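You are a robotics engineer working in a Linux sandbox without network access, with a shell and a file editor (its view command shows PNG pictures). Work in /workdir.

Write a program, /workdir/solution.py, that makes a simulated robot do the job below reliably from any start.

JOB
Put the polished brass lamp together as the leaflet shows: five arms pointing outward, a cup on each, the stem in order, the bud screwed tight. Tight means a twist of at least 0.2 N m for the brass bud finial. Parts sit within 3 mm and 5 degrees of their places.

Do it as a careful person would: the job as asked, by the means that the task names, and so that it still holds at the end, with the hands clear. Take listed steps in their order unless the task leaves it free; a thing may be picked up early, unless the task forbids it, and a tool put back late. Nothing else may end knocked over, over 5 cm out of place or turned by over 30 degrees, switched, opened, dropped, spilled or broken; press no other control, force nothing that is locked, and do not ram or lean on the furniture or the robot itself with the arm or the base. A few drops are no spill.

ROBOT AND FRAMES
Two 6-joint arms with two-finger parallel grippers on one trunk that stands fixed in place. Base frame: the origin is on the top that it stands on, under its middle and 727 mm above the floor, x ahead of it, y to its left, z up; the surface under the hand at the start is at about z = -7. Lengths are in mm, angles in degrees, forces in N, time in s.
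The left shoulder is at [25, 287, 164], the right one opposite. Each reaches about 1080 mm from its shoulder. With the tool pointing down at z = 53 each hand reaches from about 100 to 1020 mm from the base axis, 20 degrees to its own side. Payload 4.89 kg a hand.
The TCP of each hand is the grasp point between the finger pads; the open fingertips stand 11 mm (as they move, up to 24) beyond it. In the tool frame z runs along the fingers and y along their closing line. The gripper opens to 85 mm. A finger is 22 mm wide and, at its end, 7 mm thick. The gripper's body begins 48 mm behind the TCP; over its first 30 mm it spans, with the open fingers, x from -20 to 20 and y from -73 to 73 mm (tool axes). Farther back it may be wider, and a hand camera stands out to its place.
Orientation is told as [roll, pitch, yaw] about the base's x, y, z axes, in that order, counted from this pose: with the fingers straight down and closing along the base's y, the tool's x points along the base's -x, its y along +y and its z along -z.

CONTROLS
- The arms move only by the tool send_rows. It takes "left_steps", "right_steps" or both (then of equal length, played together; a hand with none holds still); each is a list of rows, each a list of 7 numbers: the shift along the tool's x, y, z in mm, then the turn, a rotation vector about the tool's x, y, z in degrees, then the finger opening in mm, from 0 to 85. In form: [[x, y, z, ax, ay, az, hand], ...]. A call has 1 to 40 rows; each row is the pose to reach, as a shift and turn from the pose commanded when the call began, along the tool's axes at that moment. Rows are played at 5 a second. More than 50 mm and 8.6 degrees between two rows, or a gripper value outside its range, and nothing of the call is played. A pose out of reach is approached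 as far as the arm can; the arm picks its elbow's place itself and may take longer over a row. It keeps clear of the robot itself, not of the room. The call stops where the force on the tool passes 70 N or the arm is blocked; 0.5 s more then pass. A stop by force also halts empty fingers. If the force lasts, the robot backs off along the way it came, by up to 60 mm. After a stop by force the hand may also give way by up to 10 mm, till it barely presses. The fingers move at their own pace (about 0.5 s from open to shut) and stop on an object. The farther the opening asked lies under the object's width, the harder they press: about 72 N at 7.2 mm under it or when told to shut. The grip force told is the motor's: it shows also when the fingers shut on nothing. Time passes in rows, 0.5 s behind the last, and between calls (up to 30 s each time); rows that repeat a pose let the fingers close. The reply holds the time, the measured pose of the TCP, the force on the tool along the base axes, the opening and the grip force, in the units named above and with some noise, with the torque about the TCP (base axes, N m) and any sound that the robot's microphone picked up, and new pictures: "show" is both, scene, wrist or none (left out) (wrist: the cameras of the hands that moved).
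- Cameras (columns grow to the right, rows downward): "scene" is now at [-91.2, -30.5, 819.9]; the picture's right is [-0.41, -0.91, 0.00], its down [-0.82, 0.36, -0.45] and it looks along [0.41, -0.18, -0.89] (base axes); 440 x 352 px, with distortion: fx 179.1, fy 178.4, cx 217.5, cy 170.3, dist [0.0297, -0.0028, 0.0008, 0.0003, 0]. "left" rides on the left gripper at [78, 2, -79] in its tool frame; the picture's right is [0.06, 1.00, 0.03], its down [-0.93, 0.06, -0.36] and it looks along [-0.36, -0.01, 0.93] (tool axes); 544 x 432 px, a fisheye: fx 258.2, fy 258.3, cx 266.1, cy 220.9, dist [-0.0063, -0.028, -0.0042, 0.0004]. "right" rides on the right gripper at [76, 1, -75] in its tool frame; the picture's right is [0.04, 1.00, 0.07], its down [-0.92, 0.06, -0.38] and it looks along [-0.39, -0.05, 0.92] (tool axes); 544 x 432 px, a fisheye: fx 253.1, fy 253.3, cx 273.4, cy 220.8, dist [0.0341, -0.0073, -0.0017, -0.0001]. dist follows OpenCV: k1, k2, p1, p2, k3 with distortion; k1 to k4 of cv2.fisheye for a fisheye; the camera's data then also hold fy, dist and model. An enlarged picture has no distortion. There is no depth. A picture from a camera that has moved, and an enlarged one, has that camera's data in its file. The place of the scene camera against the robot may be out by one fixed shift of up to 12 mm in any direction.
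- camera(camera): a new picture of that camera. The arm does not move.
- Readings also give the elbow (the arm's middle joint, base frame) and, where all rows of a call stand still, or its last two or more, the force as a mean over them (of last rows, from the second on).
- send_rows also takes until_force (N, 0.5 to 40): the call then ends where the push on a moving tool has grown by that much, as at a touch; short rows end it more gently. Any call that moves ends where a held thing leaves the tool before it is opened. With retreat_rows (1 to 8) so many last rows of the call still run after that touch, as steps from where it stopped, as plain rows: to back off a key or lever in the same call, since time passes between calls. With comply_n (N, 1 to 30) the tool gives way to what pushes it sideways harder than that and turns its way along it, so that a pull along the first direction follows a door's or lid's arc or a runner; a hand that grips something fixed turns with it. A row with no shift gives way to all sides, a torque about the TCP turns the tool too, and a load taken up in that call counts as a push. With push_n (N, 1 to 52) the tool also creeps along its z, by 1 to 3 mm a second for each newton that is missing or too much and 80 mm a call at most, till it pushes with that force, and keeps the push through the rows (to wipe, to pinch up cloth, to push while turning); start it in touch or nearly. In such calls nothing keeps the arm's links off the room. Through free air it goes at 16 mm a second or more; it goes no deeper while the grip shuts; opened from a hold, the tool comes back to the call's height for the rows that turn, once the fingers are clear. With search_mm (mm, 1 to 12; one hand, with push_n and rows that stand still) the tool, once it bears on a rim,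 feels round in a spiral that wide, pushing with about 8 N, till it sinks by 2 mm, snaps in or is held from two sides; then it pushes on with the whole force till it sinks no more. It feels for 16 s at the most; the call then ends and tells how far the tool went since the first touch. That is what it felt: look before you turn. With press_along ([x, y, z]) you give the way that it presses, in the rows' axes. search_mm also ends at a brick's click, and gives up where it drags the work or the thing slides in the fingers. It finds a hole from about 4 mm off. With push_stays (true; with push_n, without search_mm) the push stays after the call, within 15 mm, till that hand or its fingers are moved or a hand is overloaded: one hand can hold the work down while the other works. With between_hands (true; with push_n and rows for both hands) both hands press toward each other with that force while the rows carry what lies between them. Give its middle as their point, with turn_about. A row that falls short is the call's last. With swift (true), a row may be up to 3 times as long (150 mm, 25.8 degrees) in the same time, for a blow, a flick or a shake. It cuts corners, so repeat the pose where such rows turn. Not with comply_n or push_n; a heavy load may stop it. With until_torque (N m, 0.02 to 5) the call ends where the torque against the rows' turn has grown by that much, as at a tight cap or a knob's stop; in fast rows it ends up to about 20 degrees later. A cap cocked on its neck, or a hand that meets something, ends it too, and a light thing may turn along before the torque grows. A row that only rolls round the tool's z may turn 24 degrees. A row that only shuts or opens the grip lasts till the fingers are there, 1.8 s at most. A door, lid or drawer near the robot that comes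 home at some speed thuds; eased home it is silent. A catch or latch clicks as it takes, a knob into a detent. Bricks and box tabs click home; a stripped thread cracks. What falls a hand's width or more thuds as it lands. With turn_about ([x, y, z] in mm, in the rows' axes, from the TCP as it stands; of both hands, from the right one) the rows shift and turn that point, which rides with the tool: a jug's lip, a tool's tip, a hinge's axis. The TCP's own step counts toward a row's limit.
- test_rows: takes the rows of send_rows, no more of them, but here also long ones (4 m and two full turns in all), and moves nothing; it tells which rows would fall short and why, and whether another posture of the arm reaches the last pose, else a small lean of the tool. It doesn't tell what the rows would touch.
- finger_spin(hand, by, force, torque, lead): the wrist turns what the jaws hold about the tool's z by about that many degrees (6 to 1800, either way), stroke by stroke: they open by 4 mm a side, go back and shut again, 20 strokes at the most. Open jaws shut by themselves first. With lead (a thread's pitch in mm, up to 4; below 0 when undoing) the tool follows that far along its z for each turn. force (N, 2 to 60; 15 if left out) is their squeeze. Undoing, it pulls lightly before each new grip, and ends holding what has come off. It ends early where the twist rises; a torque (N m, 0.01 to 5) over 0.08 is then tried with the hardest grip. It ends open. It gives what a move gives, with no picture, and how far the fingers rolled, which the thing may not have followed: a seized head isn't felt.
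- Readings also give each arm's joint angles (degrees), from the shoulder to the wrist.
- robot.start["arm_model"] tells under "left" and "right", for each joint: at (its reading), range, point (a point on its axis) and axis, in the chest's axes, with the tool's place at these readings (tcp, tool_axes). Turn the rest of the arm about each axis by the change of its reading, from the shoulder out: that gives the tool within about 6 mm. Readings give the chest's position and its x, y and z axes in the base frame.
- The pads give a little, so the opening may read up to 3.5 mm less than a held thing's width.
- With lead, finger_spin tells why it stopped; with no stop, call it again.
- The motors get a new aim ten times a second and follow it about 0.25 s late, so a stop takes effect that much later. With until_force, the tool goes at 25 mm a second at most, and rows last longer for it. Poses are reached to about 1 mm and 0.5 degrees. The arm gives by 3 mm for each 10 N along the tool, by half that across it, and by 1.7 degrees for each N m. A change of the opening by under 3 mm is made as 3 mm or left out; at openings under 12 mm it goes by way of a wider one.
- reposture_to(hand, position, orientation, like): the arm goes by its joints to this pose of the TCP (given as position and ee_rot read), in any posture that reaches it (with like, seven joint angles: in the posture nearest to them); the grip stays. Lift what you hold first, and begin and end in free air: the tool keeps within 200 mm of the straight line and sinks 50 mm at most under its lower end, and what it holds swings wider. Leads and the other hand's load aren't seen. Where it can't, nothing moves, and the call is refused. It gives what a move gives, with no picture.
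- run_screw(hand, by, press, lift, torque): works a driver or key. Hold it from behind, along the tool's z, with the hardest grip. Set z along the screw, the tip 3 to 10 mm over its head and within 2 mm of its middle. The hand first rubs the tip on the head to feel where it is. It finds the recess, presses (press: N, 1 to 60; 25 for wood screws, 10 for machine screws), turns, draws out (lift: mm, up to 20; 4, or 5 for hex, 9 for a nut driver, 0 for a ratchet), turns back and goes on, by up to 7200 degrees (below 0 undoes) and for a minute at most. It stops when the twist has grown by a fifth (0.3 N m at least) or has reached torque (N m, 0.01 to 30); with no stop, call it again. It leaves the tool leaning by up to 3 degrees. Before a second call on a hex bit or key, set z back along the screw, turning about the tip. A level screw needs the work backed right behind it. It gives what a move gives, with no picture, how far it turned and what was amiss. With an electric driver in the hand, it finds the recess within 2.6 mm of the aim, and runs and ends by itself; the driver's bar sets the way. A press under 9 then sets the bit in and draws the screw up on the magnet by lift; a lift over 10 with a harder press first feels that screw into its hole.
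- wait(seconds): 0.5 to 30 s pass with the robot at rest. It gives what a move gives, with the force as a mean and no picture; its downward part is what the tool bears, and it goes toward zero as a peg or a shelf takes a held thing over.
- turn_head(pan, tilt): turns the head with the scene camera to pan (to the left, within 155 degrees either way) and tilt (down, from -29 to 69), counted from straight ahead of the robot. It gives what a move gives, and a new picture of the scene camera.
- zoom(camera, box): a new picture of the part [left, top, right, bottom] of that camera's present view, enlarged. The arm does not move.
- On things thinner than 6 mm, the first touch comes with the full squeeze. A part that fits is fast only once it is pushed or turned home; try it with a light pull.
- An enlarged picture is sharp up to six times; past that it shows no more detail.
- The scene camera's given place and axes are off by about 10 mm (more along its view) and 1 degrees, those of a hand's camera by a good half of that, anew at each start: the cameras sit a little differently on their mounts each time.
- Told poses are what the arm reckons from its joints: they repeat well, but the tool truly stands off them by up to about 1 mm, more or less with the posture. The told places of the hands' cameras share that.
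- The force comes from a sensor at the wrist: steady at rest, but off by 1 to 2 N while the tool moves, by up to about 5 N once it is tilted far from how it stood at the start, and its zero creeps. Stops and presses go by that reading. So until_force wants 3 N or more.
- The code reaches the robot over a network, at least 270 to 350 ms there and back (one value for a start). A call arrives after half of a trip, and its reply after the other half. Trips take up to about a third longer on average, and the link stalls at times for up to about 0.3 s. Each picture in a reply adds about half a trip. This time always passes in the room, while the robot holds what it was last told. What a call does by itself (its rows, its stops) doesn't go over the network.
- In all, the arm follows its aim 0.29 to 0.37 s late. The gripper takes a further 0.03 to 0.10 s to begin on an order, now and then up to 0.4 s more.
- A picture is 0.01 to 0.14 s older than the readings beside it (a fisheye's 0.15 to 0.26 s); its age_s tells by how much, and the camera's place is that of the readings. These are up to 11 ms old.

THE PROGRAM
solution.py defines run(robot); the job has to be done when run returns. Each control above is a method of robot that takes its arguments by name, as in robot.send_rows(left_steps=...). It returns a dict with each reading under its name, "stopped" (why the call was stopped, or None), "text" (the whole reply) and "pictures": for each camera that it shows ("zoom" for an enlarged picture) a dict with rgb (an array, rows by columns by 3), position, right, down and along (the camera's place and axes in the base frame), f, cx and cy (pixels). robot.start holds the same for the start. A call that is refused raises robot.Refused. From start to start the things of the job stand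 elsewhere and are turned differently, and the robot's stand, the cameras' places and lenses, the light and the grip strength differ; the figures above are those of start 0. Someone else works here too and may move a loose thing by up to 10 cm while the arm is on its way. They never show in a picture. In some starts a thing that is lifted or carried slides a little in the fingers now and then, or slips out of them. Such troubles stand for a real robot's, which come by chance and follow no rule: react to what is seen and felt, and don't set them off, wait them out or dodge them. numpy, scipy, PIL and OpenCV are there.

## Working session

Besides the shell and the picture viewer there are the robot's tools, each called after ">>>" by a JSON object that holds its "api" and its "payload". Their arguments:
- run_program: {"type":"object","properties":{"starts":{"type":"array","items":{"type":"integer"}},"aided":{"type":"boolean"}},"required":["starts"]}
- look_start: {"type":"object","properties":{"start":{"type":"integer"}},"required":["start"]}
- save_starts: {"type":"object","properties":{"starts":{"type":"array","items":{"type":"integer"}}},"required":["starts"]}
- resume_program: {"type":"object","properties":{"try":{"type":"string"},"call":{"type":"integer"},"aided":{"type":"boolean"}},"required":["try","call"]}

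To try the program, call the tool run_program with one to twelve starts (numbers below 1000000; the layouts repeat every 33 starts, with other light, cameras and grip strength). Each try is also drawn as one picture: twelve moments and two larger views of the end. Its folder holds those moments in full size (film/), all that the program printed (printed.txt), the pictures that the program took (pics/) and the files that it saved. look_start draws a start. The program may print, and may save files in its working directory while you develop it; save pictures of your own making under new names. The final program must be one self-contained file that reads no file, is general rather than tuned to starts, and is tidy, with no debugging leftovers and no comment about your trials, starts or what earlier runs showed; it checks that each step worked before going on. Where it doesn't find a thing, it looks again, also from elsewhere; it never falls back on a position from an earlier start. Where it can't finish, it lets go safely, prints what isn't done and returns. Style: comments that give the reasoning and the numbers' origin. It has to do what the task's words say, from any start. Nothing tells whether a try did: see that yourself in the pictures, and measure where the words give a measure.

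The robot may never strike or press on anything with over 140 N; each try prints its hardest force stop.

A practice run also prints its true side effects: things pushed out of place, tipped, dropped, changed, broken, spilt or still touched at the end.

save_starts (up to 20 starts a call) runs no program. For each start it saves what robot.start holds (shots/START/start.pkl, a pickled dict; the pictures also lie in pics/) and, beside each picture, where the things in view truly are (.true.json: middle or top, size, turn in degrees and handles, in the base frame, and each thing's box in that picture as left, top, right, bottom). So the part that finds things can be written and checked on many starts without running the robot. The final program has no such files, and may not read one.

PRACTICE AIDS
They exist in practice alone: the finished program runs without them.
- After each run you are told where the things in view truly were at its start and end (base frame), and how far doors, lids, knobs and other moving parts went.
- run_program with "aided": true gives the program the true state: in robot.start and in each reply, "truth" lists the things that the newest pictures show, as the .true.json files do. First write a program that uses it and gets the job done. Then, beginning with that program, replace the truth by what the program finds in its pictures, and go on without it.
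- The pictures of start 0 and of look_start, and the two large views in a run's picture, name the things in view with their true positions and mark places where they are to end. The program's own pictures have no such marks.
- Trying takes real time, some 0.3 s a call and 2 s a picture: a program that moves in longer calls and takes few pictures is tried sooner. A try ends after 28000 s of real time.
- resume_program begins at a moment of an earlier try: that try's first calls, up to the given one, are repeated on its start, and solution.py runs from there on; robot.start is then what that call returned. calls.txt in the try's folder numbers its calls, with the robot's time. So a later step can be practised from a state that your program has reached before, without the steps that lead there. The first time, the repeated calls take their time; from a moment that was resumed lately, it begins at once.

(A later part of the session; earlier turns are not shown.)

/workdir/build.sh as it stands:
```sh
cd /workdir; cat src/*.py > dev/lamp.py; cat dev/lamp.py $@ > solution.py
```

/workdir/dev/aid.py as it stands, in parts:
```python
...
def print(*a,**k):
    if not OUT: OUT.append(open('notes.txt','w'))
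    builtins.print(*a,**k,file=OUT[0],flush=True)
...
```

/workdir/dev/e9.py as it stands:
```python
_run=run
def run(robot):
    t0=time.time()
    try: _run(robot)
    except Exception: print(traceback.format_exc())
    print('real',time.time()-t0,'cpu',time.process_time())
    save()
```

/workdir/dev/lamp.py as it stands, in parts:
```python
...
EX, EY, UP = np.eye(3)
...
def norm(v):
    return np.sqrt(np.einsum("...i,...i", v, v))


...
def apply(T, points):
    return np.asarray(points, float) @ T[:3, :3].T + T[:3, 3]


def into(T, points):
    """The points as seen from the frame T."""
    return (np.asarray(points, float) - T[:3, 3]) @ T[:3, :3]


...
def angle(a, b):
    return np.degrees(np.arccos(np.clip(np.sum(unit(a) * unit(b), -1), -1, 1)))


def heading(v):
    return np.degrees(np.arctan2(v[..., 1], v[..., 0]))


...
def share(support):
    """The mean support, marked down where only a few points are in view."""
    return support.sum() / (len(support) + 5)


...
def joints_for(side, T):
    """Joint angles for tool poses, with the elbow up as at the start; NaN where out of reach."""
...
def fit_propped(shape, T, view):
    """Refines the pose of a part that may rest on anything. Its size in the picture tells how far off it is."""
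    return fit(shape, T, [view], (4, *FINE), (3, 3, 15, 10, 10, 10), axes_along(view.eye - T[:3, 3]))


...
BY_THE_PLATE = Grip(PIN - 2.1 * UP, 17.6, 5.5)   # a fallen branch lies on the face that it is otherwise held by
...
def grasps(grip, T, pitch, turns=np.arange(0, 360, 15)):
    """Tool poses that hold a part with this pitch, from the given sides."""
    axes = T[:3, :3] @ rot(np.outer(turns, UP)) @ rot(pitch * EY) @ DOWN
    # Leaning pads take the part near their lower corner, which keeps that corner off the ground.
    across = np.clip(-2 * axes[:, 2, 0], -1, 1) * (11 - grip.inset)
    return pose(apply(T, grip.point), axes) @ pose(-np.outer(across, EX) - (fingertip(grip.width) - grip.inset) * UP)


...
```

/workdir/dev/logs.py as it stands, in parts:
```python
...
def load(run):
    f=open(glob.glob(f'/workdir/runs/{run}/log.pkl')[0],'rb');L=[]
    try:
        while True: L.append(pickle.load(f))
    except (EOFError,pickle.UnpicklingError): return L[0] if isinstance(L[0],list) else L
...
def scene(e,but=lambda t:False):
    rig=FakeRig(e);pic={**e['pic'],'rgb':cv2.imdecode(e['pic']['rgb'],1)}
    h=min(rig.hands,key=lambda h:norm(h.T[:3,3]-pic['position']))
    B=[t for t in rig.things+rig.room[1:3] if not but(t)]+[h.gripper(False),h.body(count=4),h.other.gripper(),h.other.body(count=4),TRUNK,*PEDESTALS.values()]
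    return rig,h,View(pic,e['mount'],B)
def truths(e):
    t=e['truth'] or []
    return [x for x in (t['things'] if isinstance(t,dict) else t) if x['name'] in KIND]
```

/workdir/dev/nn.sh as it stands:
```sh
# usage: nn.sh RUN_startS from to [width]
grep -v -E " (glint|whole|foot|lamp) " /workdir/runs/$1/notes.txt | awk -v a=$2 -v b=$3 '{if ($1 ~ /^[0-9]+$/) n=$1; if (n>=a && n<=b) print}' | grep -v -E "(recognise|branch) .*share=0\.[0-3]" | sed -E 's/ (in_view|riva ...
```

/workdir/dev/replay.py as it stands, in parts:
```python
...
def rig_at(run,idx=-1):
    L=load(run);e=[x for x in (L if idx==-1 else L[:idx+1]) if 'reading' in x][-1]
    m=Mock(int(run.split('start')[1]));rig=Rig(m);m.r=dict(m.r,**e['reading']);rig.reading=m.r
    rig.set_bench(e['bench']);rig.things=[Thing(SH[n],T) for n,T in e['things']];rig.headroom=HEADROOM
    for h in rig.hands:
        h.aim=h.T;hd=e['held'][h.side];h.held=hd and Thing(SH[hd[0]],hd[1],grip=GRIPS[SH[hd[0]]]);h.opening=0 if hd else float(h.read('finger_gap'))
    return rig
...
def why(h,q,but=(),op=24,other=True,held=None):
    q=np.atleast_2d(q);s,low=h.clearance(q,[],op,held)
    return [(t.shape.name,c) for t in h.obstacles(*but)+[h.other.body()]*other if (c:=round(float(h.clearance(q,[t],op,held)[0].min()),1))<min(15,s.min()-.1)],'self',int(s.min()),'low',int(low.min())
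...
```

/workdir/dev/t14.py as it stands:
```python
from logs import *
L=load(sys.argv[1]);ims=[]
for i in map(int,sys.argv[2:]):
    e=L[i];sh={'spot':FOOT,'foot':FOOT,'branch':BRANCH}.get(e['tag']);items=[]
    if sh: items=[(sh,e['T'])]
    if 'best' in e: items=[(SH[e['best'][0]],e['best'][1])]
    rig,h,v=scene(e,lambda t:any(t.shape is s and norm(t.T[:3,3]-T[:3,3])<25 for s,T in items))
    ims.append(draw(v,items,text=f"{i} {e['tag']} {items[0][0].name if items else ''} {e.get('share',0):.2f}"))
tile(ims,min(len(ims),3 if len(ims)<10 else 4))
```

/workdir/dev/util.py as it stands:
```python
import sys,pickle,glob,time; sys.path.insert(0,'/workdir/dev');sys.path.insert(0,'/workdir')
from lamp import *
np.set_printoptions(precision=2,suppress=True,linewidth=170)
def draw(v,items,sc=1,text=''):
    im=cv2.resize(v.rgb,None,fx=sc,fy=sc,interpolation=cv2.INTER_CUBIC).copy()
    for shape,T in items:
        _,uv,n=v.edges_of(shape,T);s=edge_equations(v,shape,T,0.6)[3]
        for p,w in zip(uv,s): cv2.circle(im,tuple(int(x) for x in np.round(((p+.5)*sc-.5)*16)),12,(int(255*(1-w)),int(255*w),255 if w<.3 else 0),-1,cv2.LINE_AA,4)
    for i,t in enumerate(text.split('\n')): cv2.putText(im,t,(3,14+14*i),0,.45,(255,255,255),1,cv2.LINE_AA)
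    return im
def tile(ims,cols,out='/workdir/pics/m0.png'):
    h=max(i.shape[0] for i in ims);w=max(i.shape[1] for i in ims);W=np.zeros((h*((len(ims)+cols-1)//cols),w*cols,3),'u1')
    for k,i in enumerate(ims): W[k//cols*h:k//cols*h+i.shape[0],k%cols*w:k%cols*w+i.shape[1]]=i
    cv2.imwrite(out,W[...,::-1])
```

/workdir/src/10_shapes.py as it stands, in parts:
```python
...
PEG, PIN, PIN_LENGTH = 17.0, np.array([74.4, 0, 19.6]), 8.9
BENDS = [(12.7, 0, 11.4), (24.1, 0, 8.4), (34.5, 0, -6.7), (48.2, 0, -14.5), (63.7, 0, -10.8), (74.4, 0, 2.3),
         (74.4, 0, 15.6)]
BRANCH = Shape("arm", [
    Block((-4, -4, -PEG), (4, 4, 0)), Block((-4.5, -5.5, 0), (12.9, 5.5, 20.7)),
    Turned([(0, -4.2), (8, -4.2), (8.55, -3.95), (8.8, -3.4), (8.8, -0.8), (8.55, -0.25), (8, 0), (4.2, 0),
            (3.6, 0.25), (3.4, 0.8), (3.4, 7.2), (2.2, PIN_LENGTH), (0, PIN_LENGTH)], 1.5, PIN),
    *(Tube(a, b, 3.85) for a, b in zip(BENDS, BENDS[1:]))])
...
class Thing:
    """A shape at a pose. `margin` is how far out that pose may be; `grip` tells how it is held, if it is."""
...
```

```bash
cd /workdir; sh dev/nn.sh 032_start64 40 2000 130 | grep -v -E "speed|again|gripped|side|held|peck" | grep -E "Trouble|pick| arm " | head -50; cat dev/t32.py
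```

```text
Trouble: the bud met something over the bench.
Trouble: DROPPED arm from 34.
118 424s recognise place=[254.2 141.0 16.9] arm [265.8 91.2 45.9 t76.4 h103.0] s0.523 proof=6.8 propped=False
120 424s recognise place=[273.4 162.0 16.9] arm [265.6 91.1 46.1 t76.5 h102.8] s0.554 proof=12.6 propped=False
122 424s recognise place=[235.0 119.9 16.9] arm [204.6 66.1 24.7 t4.2 h100.6] s0.617 proof=8.8 propped=False
128 424s recognise place=[270.4 117.0 16.9] arm [265.4 91.3 46.5 t76.7 h102.6] s0.5 proof=18.3 propped=False
131 494s recognise place=[252.5 133.1 16.9] arm [265.7 91.2 46.2 t76.6 h103.2] s0.504 proof=3.2 propped=False
138 536s recognise place=[252.1 138.1 16.9] arm [265.7 91.1 45.9 t77.7 h102.8] s0.494 proof=1.3 propped=False
140 536s recognise place=[241.7 110.8 16.9] arm [265.7 91.0 45.9 t78.3 h102.9] s0.468 proof=-4.7 propped=False
158 644s recognise place=[257.6 127.4 16.9] arm [242.2 92.3 4.1 t20.0 h8.9] s0 proof=0 propped=True
171 731s recognise place=[253.4 139.9 16.9] arm [265.5 89.3 44.1 t75.3 h102.3] s0.506 proof=3.9 propped=False
175 731s recognise place=[234.2 118.9 16.9] arm [265.8 89.3 44.0 t77.3 h102.5] s0.471 proof=-3.6 propped=False
180 770s recognise place=[249.1 129.2 16.9] arm [265.5 90.8 46.0 t76.0 h103.0] s0.525 proof=7.6 propped=False
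205 862s recognise place=[252.0 130.2 16.9] arm [265.5 91.0 46.3 t75.1 h102.3] s0.526 proof=7.6 propped=False
208 932s recognise place=[251.1 130.2 16.9] arm [266.1 91.1 46.2 t76.2 h103.1] s0.491 proof=0.668 propped=False
248 1090s recognise place=[250.5 125.7 16.9] arm [296.4 89.4 18.6 t108.2 h99.8] s0.463 proof=0.0382 propped=False
251 1160s recognise place=[250.2 138.3 16.9] arm [265.7 91.8 46.3 t76.0 h102.8] s0.492 proof=0.782 propped=False
255 1160s recognise place=[269.4 159.3 16.9] arm [265.8 91.8 46.2 t76.2 h102.8] s0.492 proof=0.833 propped=False
257 1160s recognise place=[-98.3 89.7 7.9] arm [-47.7 36.6 61.1 t62.0 h158.3] s0 proof=-1 propped=False
Trouble: DROPPED arm from 46.
275 1290s recognise place=[303.9 156.7 16.9] arm [328.7 111.0 55.0 t80.1 h116.9] s0.458 proof=-5.2 propped=False
283 1290s recognise place=[307.3 128.8 16.9] arm [329.9 109.7 52.9 t80.5 h117.4] s0.456 proof=-5.8 propped=False
288 1349s recognise place=[250.5 138.0 16.9] arm [263.6 92.0 45.4 t78.9 h101.1] s0.5 proof=11.1 propped=False
290 1349s recognise place=[305.7 148.4 16.9] arm [333.1 105.7 45.0 t79.4 h118.0] s0.555 proof=14.5 propped=False
294 1349s recognise place=[293.3 123.2 16.9] arm [263.4 92.0 45.3 t78.9 h101.0] s0.588 proof=21.5 propped=False
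296 1349s recognise place=[321.6 124.8 16.9] arm [333.2 105.8 45.1 t79.0 h118.0] s0.561 proof=15.3 propped=False
298 1349s recognise place=[349.2 130.0 16.9] arm [333.2 105.8 45.0 t79.0 h118.1] s0.561 proof=15.9 propped=False
301 1406s recognise place=[308.2 148.9 16.9] arm [332.1 105.5 47.1 t79.6 h117.9] s0.583 proof=20.4 propped=True
359 1574s placed arm [308.5 -144.3 102.0 t2.1 h-103.0] moved=[-0.3 0.1 -0.1] s0.641
Trouble: DROPPED arm from 67.
371 1647s recognise place=[202.5 159.3 16.9] arm [243.9 109.4 4.9 t80.5 h136.8] s0.482 proof=-1.5 propped=True
374 1674s recognise place=[234.6 122.0 16.9] arm [244.0 110.1 10.6 t82.5 h135.4] s0.484 proof=-0.995 propped=False
388 1751s recognise place=[237.1 121.1 16.9] arm [232.4 101.5 64.3 t145.3 h-159.9] s0.574 proof=8.5 propped=False
392 1751s recognise place=[260.9 137.1 16.9] arm [230.1 171.7 81.3 t123.7 h15.3] s0.464 proof=0.686 propped=False
397 1800s recognise place=[243.9 121.8 16.9] arm [243.9 110.2 13.2 t81.2 h134.9] s0.521 proof=6.3 propped=False
399 1800s recognise place=[198.2 157.8 16.9] arm [244.5 110.7 11.9 t76.9 h135.3] s0.488 proof=0.297 propped=False
401 1800s recognise place=[208.6 185.0 16.9] arm [244.9 110.9 9.9 t76.8 h135.5] s0.496 proof=1.8 propped=True
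404 1836s recognise place=[245.7 123.1 16.9] arm [244.4 110.7 11.1 t80.4 h135.6] s0.4 proof=-4.9 propped=False
406 1836s recognise place=[206.3 146.7 16.9] arm [243.7 110.0 10.5 t77.5 h135.0] s0.463 proof=-4.4 propped=False
409 1861s recognise place=[-89.6 100.1 7.9] arm [-94.2 72.2 3.7 t97.4 h-5.1] s0.475 proof=1.7 propped=False
412 1875s recognise place=[246.1 121.3 16.9] arm [244.2 110.5 10.2 t81.9 h135.6] s0.505 proof=3.4 propped=False
416 1875s recognise place=[203.2 173.4 16.9] arm [244.2 110.3 10.4 t82.7 h135.5] s0.511 proof=4.6 propped=False
419 1912s recognise place=[207.4 147.1 16.9] arm [243.6 110.1 9.3 t81.9 h135.4] s0.5 proof=4.5 propped=False
423 1912s recognise place=[207.7 176.3 16.9] arm [243.6 110.0 9.4 t81.6 h135.2] s0.543 proof=11.1 propped=False
426 1949s recognise place=[243.7 121.4 16.9] arm [244.9 111.4 8.8 t87.7 h136.4] s0.557 proof=14.2 propped=False
430 1949s recognise place=[202.0 170.6 16.9] arm [244.3 111.0 9.6 t83.2 h135.8] s0.551 proof=12.6 propped=False
437 2008s recognise place=[208.4 147.0 16.9] arm [242.9 110.4 4.0 t84.0 h135.1] s0.5 proof=6.6 propped=True
444 2033s recognise place=[210.0 143.5 16.9] arm [244.3 110.9 9.8 t82.1 h136.0] s0.573 proof=16.6 propped=False
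446 2033s recognise place=[204.6 171.7 16.9] arm [244.1 110.8 9.7 t82.2 h136.0] s0.538 proof=9.8 propped=False
449 2070s recognise place=[237.8 123.0 16.9] arm [243.9 110.8 9.1 t84.0 h136.0] s0.656 proof=20.8 propped=False
from logs import *
L=load(sys.argv[1]);a,b=map(int,sys.argv[2:4])
for i,e in list(enumerate(L))[a:b]:
    if e['tag']!='recognise': continue
    rig,h,v=scene(e);t0=time.time();NOTES.clear()
    r=recognise(rig,v,e['place'],32,list(KIT),(),[BRANCH,CUP])
    n=NOTES[-1] if NOTES else None
    print(i,e['place'].round(),'%.1fs'%(time.time()-t0),'was',e['best'][0],'%.2f'%e['share'],'OK' if r else '--',n and '%s %s t%.0f %.2f %.0f %s'%(n['best'][0],apply(n['best'][1],SH[n['best'][0]].centre).round(1),angle(n['best'][1][:3,2],UP),n['share'],n['proof'],'P'*n['propped']))
```

```bash
cd /workdir; python3 dev/t14.py 032_start64 120 180 290 412 444 449; sh dev/nn.sh 032_start51 198 600 130 | grep -E "Trouble|pick|placed| arm .*s0.[6-9]" | uniq -c | head -14
```

```text
      1 198 888s placed arm [283.1 -113.8 105.9 t2.6 h-173.8] moved=[-0.7 0.5 0.9] s0.684
      1 199 888s pick side=left part=arm T=[301.5 201.9 32.5 t133.1 h-148.3] cost=174 pitch=-30
      1 200 905s again arm [304.5 128.0 48.0 t80.9 h113.9] moved=[0.1 -0.6 -0.5] s0.686
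      1 202 924s held arm [336.1 -91.4 179.0 t1.2 h41.7] moved=[0.4 0.3 0.2] turn=[-0.5 1.2 -0.5] s0.641 gap=[17.6]
      1 205 941s placed arm [336.0 -91.5 104.4 t2.2 h41.3] moved=[0.7 0.2 -0.4] s0.734
      1 Trouble: the arm cannot be got at.
      1 220 970s recognise place=[486.6 117.2 11.7] arm [487.8 101.4 7.7 t102.2 h100.2] s0.731 proof=45.4 propped=False
      1 Trouble: the arm cannot be got at.
      1 235 1023s recognise place=[486.2 113.4 11.7] arm [487.9 101.1 8.3 t101.9 h99.9] s0.674 proof=36.6 propped=False
      1 Trouble: the arm cannot be got at.
      1 250 1068s recognise place=[490.9 119.3 11.7] arm [488.0 101.4 8.2 t99.1 h100.4] s0.8 proof=55.5 propped=False
      1 Trouble: the arm cannot be got at.
      1 263 1101s recognise place=[492.4 109.3 11.7] arm [488.1 101.3 7.7 t100.6 h100.5] s0.811 proof=56 propped=False
      1 Trouble: the arm cannot be got at.
```

View /workdir/pics/m0.png

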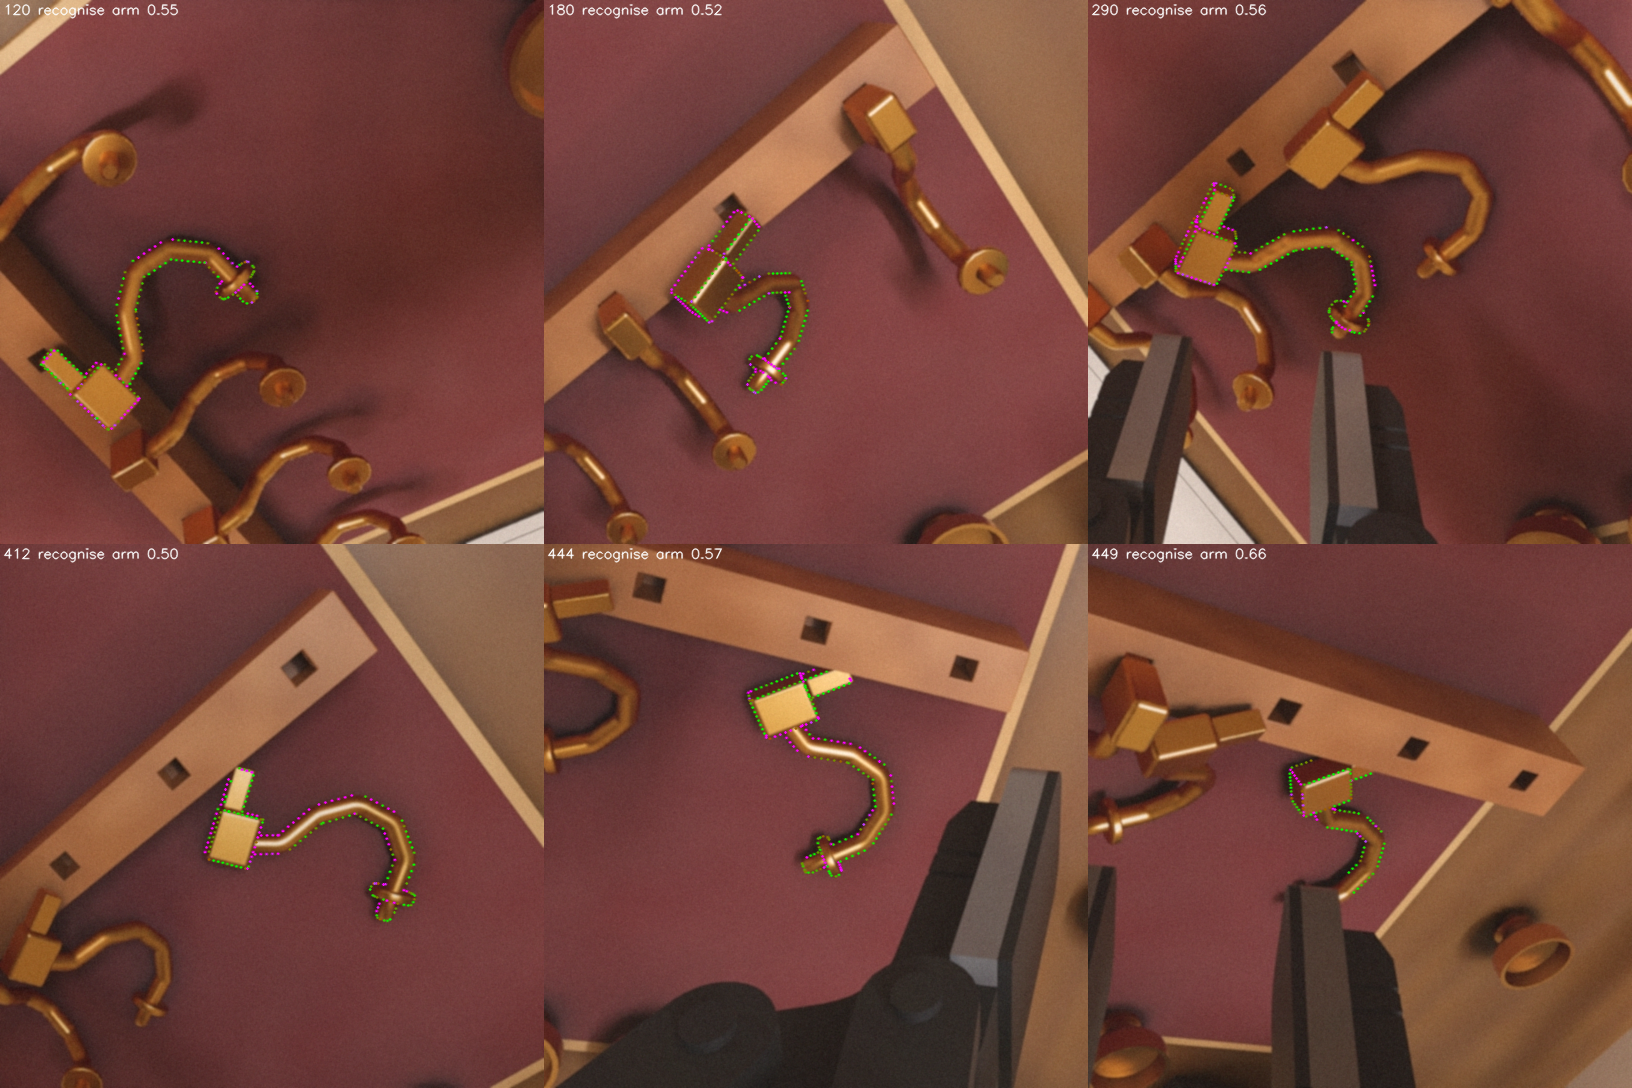

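```bash
cd /workdir; sh build.sh dev/aid.py dev/e9.py; cd dev; cat > t30.py <<'E'
from replay import *
rig=rig_at('032_start51',251)
e=load('032_start51')[250]
part=Thing(BRANCH,e['best'][1])
rig.things=[t for t in rig.things if norm(t.centre-part.centre)>10]+[part]
print(into(rig.bench,part.centre), rig.bench[:3,:3].T@part.T[:3,:3])
print([(t.shape.name,into(rig.bench,t.centre).round()) for t in rig.things if norm(t.centre-part.centre)<150])
print('plate',into(rig.bench,apply(part.T,PIN)),'bend',into(rig.bench,apply(part.T,BENDS[3])),'block',into(rig.bench,apply(part.T,(4,0,14))))
for h in rig.hands:
  for p in (90,110,125,135,70,50,30):
    P=grasps(BY_THE_PLATE,part.T,p,heading(part.T[2])+np.array([0]))
    P2=grasps(BY_THE_PLATE,part.T,-p,heading(part.T[2])+np.array([180]))
    for T in list(P)+list(P2)+list(grasps(BY_THE_PLATE,part.T,p,heading(part.T[2])+np.array([180])))+list(grasps(BY_THE_PLATE,part.T,-p,heading(part.T[2])+np.array([0]))):
        if T[2,2]>0: continue
        q=joints_for(h.side,T)
        print(h.side,p,(rig.bench[:3,:3].T@T[:3,2]).round(1),'nan' if np.isnan(q[0]) else why(h,q,[part],28,False))
E
python3 t30.py; cat mm.sh; grep -n "def \|^class" t2[0-9].py | head -5; ls
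```

```text
[157.15 -17.29   2.23] [[-0.24  0.16  0.96]
 [ 0.97  0.    0.24]
 [ 0.04  0.99 -0.16]]
[('arm', array([157., -17.,   2.]))]
plate [162.82  20.21   1.14] bend [136.29 -13.35   5.56] block [173.99 -49.5   -0.58]
left 90 [-0.2 -0.  -1. ] ([('table', -2.0), ('leaflet', -77.8)], 'self', 60, 'low', -4)
left 90 [-0.2 -0.  -1. ] ([('table', -2.0), ('leaflet', -29.0)], 'self', 60, 'low', -4)
left 110 [ 0.2  0.  -1. ] ([('table', -2.2), ('rack', 14.9), ('leaflet', -34.6)], 'self', 60, 'low', -5)
left 110 [ 0.2  0.  -1. ] ([('table', -2.2), ('rack', 14.9), ('leaflet', -11.4)], 'self', 60, 'low', -5)
left 125 [ 0.4  0.1 -0.9] ([('table', 0.8), ('rack', 6.2), ('leaflet', -12.2)], 'self', 60, 'low', -5)
left 125 [ 0.4  0.1 -0.9] ([('table', 0.8), ('rack', 6.2), ('leaflet', -12.2)], 'self', 60, 'low', -5)
left 135 [ 0.6  0.1 -0.8] ([('table', 1.0), ('rack', -0.3), ('leaflet', -11.0)], 'self', 60, 'low', -5)
left 135 [ 0.6  0.1 -0.8] ([('table', 1.0), ('rack', -5.2), ('leaflet', -11.0)], 'self', 60, 'low', -5)
left 70 [-0.5 -0.1 -0.9] ([('table', -0.4), ('leaflet', -113.2)], 'self', 60, 'low', -5)
left 70 [-0.5 -0.1 -0.9] ([('table', -0.4), ('leaflet', -81.5)], 'self', 60, 'low', -5)
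left 50 [-0.7 -0.2 -0.7] ([('table', -0.3), ('leaflet', -155.6), ('walls', -33.3)], 'self', 60, 'low', -9)
left 50 [-0.7 -0.2 -0.7] ([('table', 1.6), ('leaflet', -155.6), ('walls', -33.3)], 'self', 60, 'low', -5)
left 30 [-0.9 -0.2 -0.4] nan
left 30 [-0.9 -0.2 -0.4] ([('table', 0.2), ('leaflet', -149.3), ('walls', -83.6)], 'self', 60, 'low', -8)
right 90 [-0.2 -0.  -1. ] ([('table', -2.0), ('leaflet', -77.8)], 'self', 60, 'low', -4)
right 90 [-0.2 -0.  -1. ] ([('table', -2.0), ('leaflet', -29.0)], 'self', 60, 'low', -4)
right 110 [ 0.2  0.  -1. ] ([('table', -2.2), ('rack', 14.9), ('leaflet', -34.6)], 'self', 60, 'low', -5)
right 110 [ 0.2  0.  -1. ] ([('table', -2.2), ('rack', 14.9), ('leaflet', -11.4)], 'self', 60, 'low', -5)
right 125 [ 0.4  0.1 -0.9] ([('table', 0.8), ('rack', 6.2), ('leaflet', -12.2), ('foot', -4.6)], 'self', 60, 'low', -5)
right 125 [ 0.4  0.1 -0.9] ([('table', 0.8), ('rack', 6.2), ('leaflet', -12.2), ('foot', -4.6)], 'self', 60, 'low', -5)
right 135 [ 0.6  0.1 -0.8] ([('table', 1.0), ('rack', -0.3), ('leaflet', -11.0), ('foot', -19.6), ('arm', -16.1)], 'self', 60, 'low', -5)
right 135 [ 0.6  0.1 -0.8] ([('table', 1.0), ('rack', -5.2), ('leaflet', -11.0), ('foot', -19.6), ('arm', -16.1)], 'self', 60, 'low', -5)
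right 70 [-0.5 -0.1 -0.9] ([('table', -0.4), ('leaflet', -113.2), ('walls', 9.5)], 'self', 60, 'low', -5)
right 70 [-0.5 -0.1 -0.9] ([('table', -0.4), ('leaflet', -81.5), ('walls', 9.5)], 'self', 60, 'low', -5)
right 50 [-0.7 -0.2 -0.7] nan
right 50 [-0.7 -0.2 -0.7] nan
right 30 [-0.9 -0.2 -0.4] nan
right 30 [-0.9 -0.2 -0.4] nan
export OMP_NUM_THREADS=1 OPENBLAS_NUM_THREADS=1; cd /workdir; v=$1; shift
echo $@ | tr ' ' '\n' | xargs -P2 -I{} timeout 250 python3 dev/m3.py $v {} 2>&1 | cut -c1-700
t24.py:3:def cases(runs):
t26.py:3:def true_pose(e,nom,t):
t28.py:10:    def tools(d): return pose(apply(F,(-d,y,z)),axes_along(-F[:3,0]))@pose(axes=rot(np.outer(np.arange(0,360,10),UP)))@inv(h.held.T)
aid.py
base0.py
e1.py
e10.py
e11.py
e12.py
e13.py
e14.py
e15.py
e2.py
e3.py
e4.py
e5.py
e6.py
e7.py
e8.py
e9.py
ed.py
lamp.py
logs.py
m1.py
m2.py
m3.py
mm.sh
mock.py
nn.sh
ortho.py
replay.py
show.sh
side.py
side2.py
stats.py
t1.py
t10.py
t11.py
t12.py
t13.py
t14.py
t15.py
t16.py
t17.py
t18.py
t19.py
t2.py
t20.py
t21.py
t22.py
t23.py
t24.py
t25.py
t26.py
t27.py
t28.py
t29.py
t3.py
t30.py
t31.py
t32.py
t4.py
t5.py
t6.py
t7.py
t8.py
t9.py
util.py
wire.py
```

```bash
cd /workdir/dev; cat > t33.py <<'E'
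from logs import *
for r in (46,51,52,62,64,65):
    n=0
    for i,e in enumerate(load(f'032_start{r}')):
        if e['tag']!='again' or e['best'][0]!='arm' or e['share']<0.4: continue
        T=e['best'][1]
        if angle(T[:3,2],UP)<15: continue
        n+=1
        if n>7: break
        c=apply(T,BRANCH.centre)
        tr=[t for t in truths(e) if 'arm' in t['name']]
        if not tr: continue
        t=min(tr,key=lambda t:norm(t['centre']-c))
        rig,h,v=scene(e,lambda x:x.shape is BRANCH and norm(x.centre-c)<25)
        T2,s=fit_propped(BRANCH,T,v);T3,s3=fit_propped(BRANCH,T2,v)
        print(r,i,'tilt %.0f'%t['tilt'],'old',(c-t['centre']).round(1),'%.1f %.2f'%(angle(T[:3,2],UP)-t['tilt'],e['share']),'new',(apply(T3,BRANCH.centre)-t['centre']).round(1),'%.1f %.2f'%(angle(T3[:3,2],UP)-t['tilt'],share(s3)))
E
python3 t33.py; cat m3.py mock.py | head -90
```

```text
46 65 tilt 31 old [-1.4  0.8  0.7] 0.2 0.69 new [-1.7  0.9  0.3] 0.1 0.69
46 73 tilt 31 old [0.3 0.8 0.6] -0.1 0.72 new [0.5 0.8 0.8] -0.1 0.72
46 105 tilt 31 old [-0.3 -0.3  0.8] 0.9 0.79 new [-0.3 -0.4  0.2] 0.2 0.80
46 108 tilt 31 old [0.2 0.6 0.6] -0.3 0.72 new [0.2 0.6 0.6] -0.3 0.74
46 130 tilt 32 old [0.2 1.6 0.7] -0.4 0.64 new [-0.2  1.7 -0.6] -1.0 0.63
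46 153 tilt 83 old [ 1.  -0.3  0.9] 0.6 0.72 new [ 1.5 -0.8 -0.5] 0.9 0.74
46 158 tilt 31 old [0.8 0.2 0.5] -1.0 0.69 new [0.8 0.5 1.9] -0.3 0.74
51 103 tilt 31 old [0.1 0.3 0.3] 0.4 0.75 new [0.2 0.7 1.1] 0.3 0.77
51 154 tilt 33 old [-0.8 -0.1 -0.6] -0.9 0.72 new [-0.6 -0.1 -0.3] -0.8 0.71
51 193 tilt 37 old [-0.5  1.  -0.5] -1.0 0.68 new [-0.6  1.   0.2] -0.7 0.70
51 200 tilt 82 old [-0.1  1.1  0.3] -1.1 0.69 new [-0.1  1.2  0.4] -1.1 0.70
52 68 tilt 32 old [-0.6 -0.6 -0.2] 0.7 0.73 new [-0.6 -0.6 -0.1] 0.7 0.73
52 90 tilt 33 old [-0.5 -0.9 -1.1] 0.5 0.74 new [-0.6 -0.8 -0.9] 0.4 0.74
52 175 tilt 36 old [-0.5 -0.1 -0.9] 0.7 0.66 new [-0.5  0.1 -0.5] 0.7 0.67
52 203 tilt 32 old [-0.5 -0.1 -0.5] -1.2 0.69 new [-0.6  0.5  1. ] -0.9 0.72
62 95 tilt 32 old [-0.8  0.8 -0.4] -0.6 0.72 new [-0.6  0.9 -1.4] -1.3 0.71
62 113 tilt 32 old [-0.2  0.6 -0.4] -0.9 0.68 new [-0.5  0.6 -1.1] -1.2 0.69
62 173 tilt 83 old [1.3 1.1 2. ] 2.4 0.61 new [ 0.6  0.7 -2.4] 3.7 0.68
62 180 tilt 31 old [-0.7  0.2 -0.3] 0.2 0.77 new [-0.7  0.4  0.2] -0.0 0.77
62 188 tilt 83 old [-0.7  0.8  1.7] -2.1 0.63 new [-1.3 -0.4 -1.8] -0.6 0.67
62 193 tilt 83 old [ 1.8 -1.   1.6] -0.4 0.67 new [ 0.4 -0.3 -0.8] -0.0 0.76
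64 354 tilt 79 old [ 0.6 -0.   0.5] 1.5 0.52 new [ 0.9 -0.3 -1.5] 1.4 0.53
65 118 tilt 31 old [-0.3  2.1  1. ] 0.0 0.68 new [-0.8  2.1 -0.7] -0.7 0.72
65 137 tilt 32 old [-1.1  2.5  1. ] -0.5 0.69 new [-1.6  2.5 -0.3] -1.0 0.71
65 156 tilt 84 old [0.3 1.6 3.1] 0.3 0.58 new [ 0.6  0.5 -0.3] 0.6 0.69
65 177 tilt 83 old [-0.8 -2.1  6.2] -3.4 0.52 new [-0.7 -0.7 -0.4] -0.2 0.74
65 178 tilt 83 old [-0.6 -2.4  7.6] -4.1 0.49 new [-0.6 -0.8 -0.3] -0.3 0.75
65 193 tilt 83 old [ 0.2 -0.1  5.1] -4.3 0.47 new [-0.2 -0.1 -1.2] -0.1 0.77
65 229 tilt 37 old [-0.9  1.1  0.6] 0.3 0.72 new [-0.7  0.6 -0.2] 0.3 0.78
# kinematic mock of the whole build with perfect perception
from replay import *
import lamp as M
_route=Hand.route;_c=M.close_on
class Stop(Exception): pass
def run1(n,verbose=False):
    rig=rig_true(n);m=rig.robot;ev=[]
    for s in KIT-collections.Counter(t.shape for t in rig.things):
        spot=free_spots(rig,s,rot(88*EX) if s is BUD else None)[3];rig.things.append(Thing(s,pose(spot[:3,3],rot(n*77.*UP)@spot[:3,:3])))
    def route(h,goal):
        try: return _route(h,goal)
        except NoWay:
            ev.append(str((h.side,h.q.astype(int).tolist(),why(h,h.q),goal.astype(int).tolist(),why(h,goal),'other',h.other.q.astype(int).tolist())));dump(rig,n)
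            if sum(e[0]=='(' for e in ev)>1: raise Stop
            raise
    Hand.route=route
    def nt(tag,view=None,**k):
        if tag=='pick': ev.append(k['side'][0]+k['part'][:5]+'%d'%(180-angle(k['T'][:3,2],UP)+.5)+('!%d'%k['cost'] if k['cost']>600 else '')+'!ROUGH'*(k['pitch'] is None))
        if tag=='lifted': ev.append('FOOT')
    def mh(h):
        if h.held.shape is BRANCH:
            t=Thing(BRANCH,h.T@h.held.T)
            if not rig.face(t.centre,*side_on(t),hands=[h.other],beside=True): ev.append('NOSIDE')
        return 0
    def insp(s,h,step):
        p=s.parts[step]
        if p.shape is BRANCH and not rig.face(p.centre,*side_on(p),[p]): ev.append('NOINSP')
    rig.holes={i:pose(t.T[:3,3],axes_along(UP,t.T[:3,0])) for i,t in enumerate(rig.things) if t.shape is BRANCH}
    def pr(s):
        ev.append('<'+s[9:]+'>');dump(rig,n)
        if sum(e[0]=='<' for e in ev)>1: raise Stop
    M.note=nt;M.look_again=lambda h,p:np.zeros(3);M.measure_held=mh;M.print=pr
    def co(hand,part,tool,load): m.width=load.grip.width;_c(hand,part,tool,load)
    M.close_on=co;M.lower_onto=lambda h,seat,e,r=1:h.move(tool_for(h,seat))
    Lamp.measure=lambda *a:None;Lamp.screw=lambda *a:None;Lamp.inspect=insp;Lamp.find_again=lambda s:ev.append(str(into(rig.bench,s.foot.T[:3,3])[:2].round()))
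    t0=time.time();L=Lamp(rig,rig.foot)
    try: L.build();L.stand_back();r='ok'
    except (Trouble,Stop) as e: r='FAIL'
    picks=len([e for e in ev if e[0] in 'lr'])
    print(n,r,picks,'%.0fs'%(time.time()-t0),' '.join(ev if verbose or r!='ok' or picks>21 else [e for e in ev if e[0] not in 'lr' or '!' in e]),flush=True)
for n in sys.argv[2:]: run1(int(n),sys.argv[1]=='v')
import sys,pickle,copy;sys.path.insert(0,'/workdir')
import numpy as np
import solution as S
from lst import things
from scipy.spatial.transform import Rotation
class Mock:
    class Refused(Exception): pass
    def __init__(s,n):
        s.start=pickle.load(open(f'/workdir/shots/{n}/start.pkl','rb'));s.start['truth']=things(n);s.r=dict(s.start)
    def T(s,h): return S.pose(s.r[h+'_position'],Rotation.from_euler('xyz',s.r[h+'_ee_rot'],degrees=True).as_matrix()@S.DOWN)
    def send_rows(s,**k):
        s.r=dict(s.r)
        for h in S.HANDS:
            rows=k.get(h+'_steps')
            if not rows: continue
            T0=s.T(h);P=T0;assert len(rows)<=40
            for r in rows:
                T=T0@S.pose(r[:3],S.rot(r[3:6]));D=S.inv(P)@T;P=T
                assert S.norm(D[:3,3])<=50 and S.norm(S.rotvec(D[:3,:3]))<=8.6,(D,)
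            q=S.joints_for(h,T)
            if not np.isnan(q[0]): s.r[h+'_joint angles']=np.insert(q,2,0)
            s.r[h+'_position']=T[:3,3];s.r[h+'_ee_rot']=Rotation.from_matrix(T[:3,:3]@S.DOWN).as_euler('xyz',degrees=True);s.r[h+'_finger_gap']=rows[-1][6]
            s.r['time']=round(s.r['time']+.2*len(rows)+.85,1)
        return s.r
    def zoom(s,camera,box): return {'pictures':{'zoom':s.start['pictures'][camera]}}
    def camera(s,camera): return {'pictures':{camera:s.start['pictures'][camera]}}
if __name__=='__main__':
    import os;os.chdir('/tmp') if 0 else None
    for n in sys.argv[1:]: S.run(Mock(int(n)))
```

```bash
cd /workdir; cat runs/02[0-7]_start*/notes.txt | python3 -c "
import sys,re,collections,numpy as np
D=collections.defaultdict(list)
for l in sys.stdin:
    m=re.match(r'\d+ \d+s (held|side|again|placed|branch) (?:best=(\w+))?.*share=([\d.]+)',l)
    if m: D[m[1],m[2] or ''].append(float(m[3]))
for k in sorted(D): print(k,len(D[k]),np.percentile(D[k],[0,2,10,50]).round(2))
"; grep -B6 -A3 "met something" runs/032_start64/notes.txt | cut -c1-170; grep -h " branch " runs/032_start*/notes.txt | grep -E "share=0\.[4-9]" | awk '$2+0>150' | cut -c1-120
```

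```text
('again', 'arm') 101 [0.13 0.54 0.62 0.69]
('again', 'ball') 21 [0.74 0.75 0.78 0.85]
('again', 'bell') 21 [0.76 0.77 0.84 0.87]
('again', 'bowl') 17 [0.73 0.74 0.76 0.8 ]
('again', 'bud') 44 [0.02 0.03 0.68 0.84]
('again', 'collar') 18 [0.83 0.84 0.86 0.88]
('again', 'column') 21 [0.04 0.04 0.78 0.84]
('again', 'cup') 92 [0.04 0.04 0.77 0.87]
('branch', '') 240 [0.08 0.09 0.13 0.23]
('held', 'arm') 114 [0.18 0.28 0.38 0.56]
('held', 'ball') 22 [0.76 0.76 0.78 0.82]
('held', 'bell') 18 [0.71 0.71 0.73 0.78]
('held', 'bowl') 18 [0.7  0.7  0.72 0.8 ]
('held', 'bud') 41 [0.04 0.56 0.73 0.8 ]
('held', 'collar') 18 [0.76 0.76 0.78 0.81]
('held', 'column') 18 [0.78 0.79 0.82 0.85]
('held', 'cup') 92 [0.19 0.5  0.65 0.78]
('placed', 'arm') 90 [0.53 0.59 0.63 0.72]
('placed', 'ball') 17 [0.76 0.76 0.77 0.85]
('placed', 'bell') 17 [0.69 0.7  0.73 0.79]
('placed', 'bowl') 17 [0.71 0.73 0.76 0.79]
('placed', 'bud') 7 [0.72 0.73 0.75 0.79]
('placed', 'collar') 17 [0.75 0.75 0.77 0.83]
('placed', 'column') 17 [0.71 0.73 0.78 0.82]
('placed', 'cup') 79 [0.69 0.7  0.75 0.85]
('side', 'arm') 111 [0.53 0.54 0.6  0.7 ]
104 283s recognise place=[-141.69 232.01 7.91] best=ball [-161.2 221.5 20.0 t122.5 h172.0] share=0.352 proof=-7.28 rival=0 in_view=1 propped=False
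105 295s whole spot=[258.13 305.61 10.91]
106 295s pick side=left part=bud T=[222.1 -286.1 31.3 t136.8 h142.5] out=[0.00 0.00 90.00] cost=225 pitch=45
107 309s again best=bud [257.6 -313.0 16.8 t89.8 h-128.1] moved=[1.08 -0.27 -0.77] share=0.692 in_view=1
108 323s gripped gap=29.5 F=[-1.00 0.30 -1.40] off=[0.28 0.54 -0.23]
109 334s held best=bud [548.9 -46.9 84.7 t1.6 h120.2] moved=[-0.21 0.31 -0.71] turn=[0.19 -1.62 0.20] share=0.636 gap=[29.50]
Trouble: the bud met something over the bench.
110 351s held best=bud [543.2 -127.9 83.9 t0.8 h0.1] moved=[-0.11 0.22 0.19] turn=[-0.05 -0.68 -0.06] share=0.546 gap=[29.50]
111 365s pick side=right part=arm T=[252.0 91.1 66.9 t153.1 h100.8] out=[0.00 0.00 75.00] cost=306 pitch=-24
112 396s again best=arm [254.3 79.1 38.4 t4.4 h100.5] moved=[0.54 -1.72 -0.00] share=0.638 in_view=0.987
99 432s branch T=[250.3 286.1 36.4 t4.0 h82.2] off=[0.23 6.57 0.65] share=0.43
121 538s branch T=[418.2 267.8 36.3 t4.1 h82.3] off=[0.80 5.96 0.60] share=0.411
125 538s branch T=[418.2 267.8 36.4 t4.1 h82.3] off=[0.80 5.95 0.63] share=0.411
147 678s branch T=[473.8 256.1 37.2 t5.2 h82.0] off=[1.55 2.31 1.53] share=0.46
57 151s branch T=[327.7 127.2 40.6 t2.1 h87.1] off=[0.11 10.70 -0.65] share=0.435
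```

```bash
cd /workdir/dev; python3 - <<'E'
from logs import *
L=load('032_start64');e=L[109]
print(into(e['bench'],e['best'][1][:3,3]), into(e['bench'],L[110]['best'][1][:3,3]))
print([(n,into(e['bench'],T[:3,3]).round()) for n,T in e['things'] if norm((T-e['best'][1])[:2,3])<160])
E
grep -n -E " 33[0-9]\.| 34[0-9]\." ../runs/032_start64/calls.txt | cut -c1-220; cat ../runs/02[0-7]_start*/notes.txt | grep " branch " | grep -o -E "share=0\.[3-9][0-9]*" | sort | head -8 | tr '\n' ' '; cd ..; python3 dev/t14.py 032_start64 109 110
```

```text
[ 209.91 -220.54   81.84] [ 189.23 -299.1    81.03]
[]
132:132 330.0 s send_rows
133:133 333.8 s send_rows
134:134 334.2 s zoom
135:135 336.0 s send_rows
136:136 340.6 s send_rows
137:137 344.3 s send_rows
138:138 348.5 s send_rows
share=0.317 share=0.323 share=0.333 share=0.336 share=0.361 share=0.415 share=0.49 share=0.504 
```

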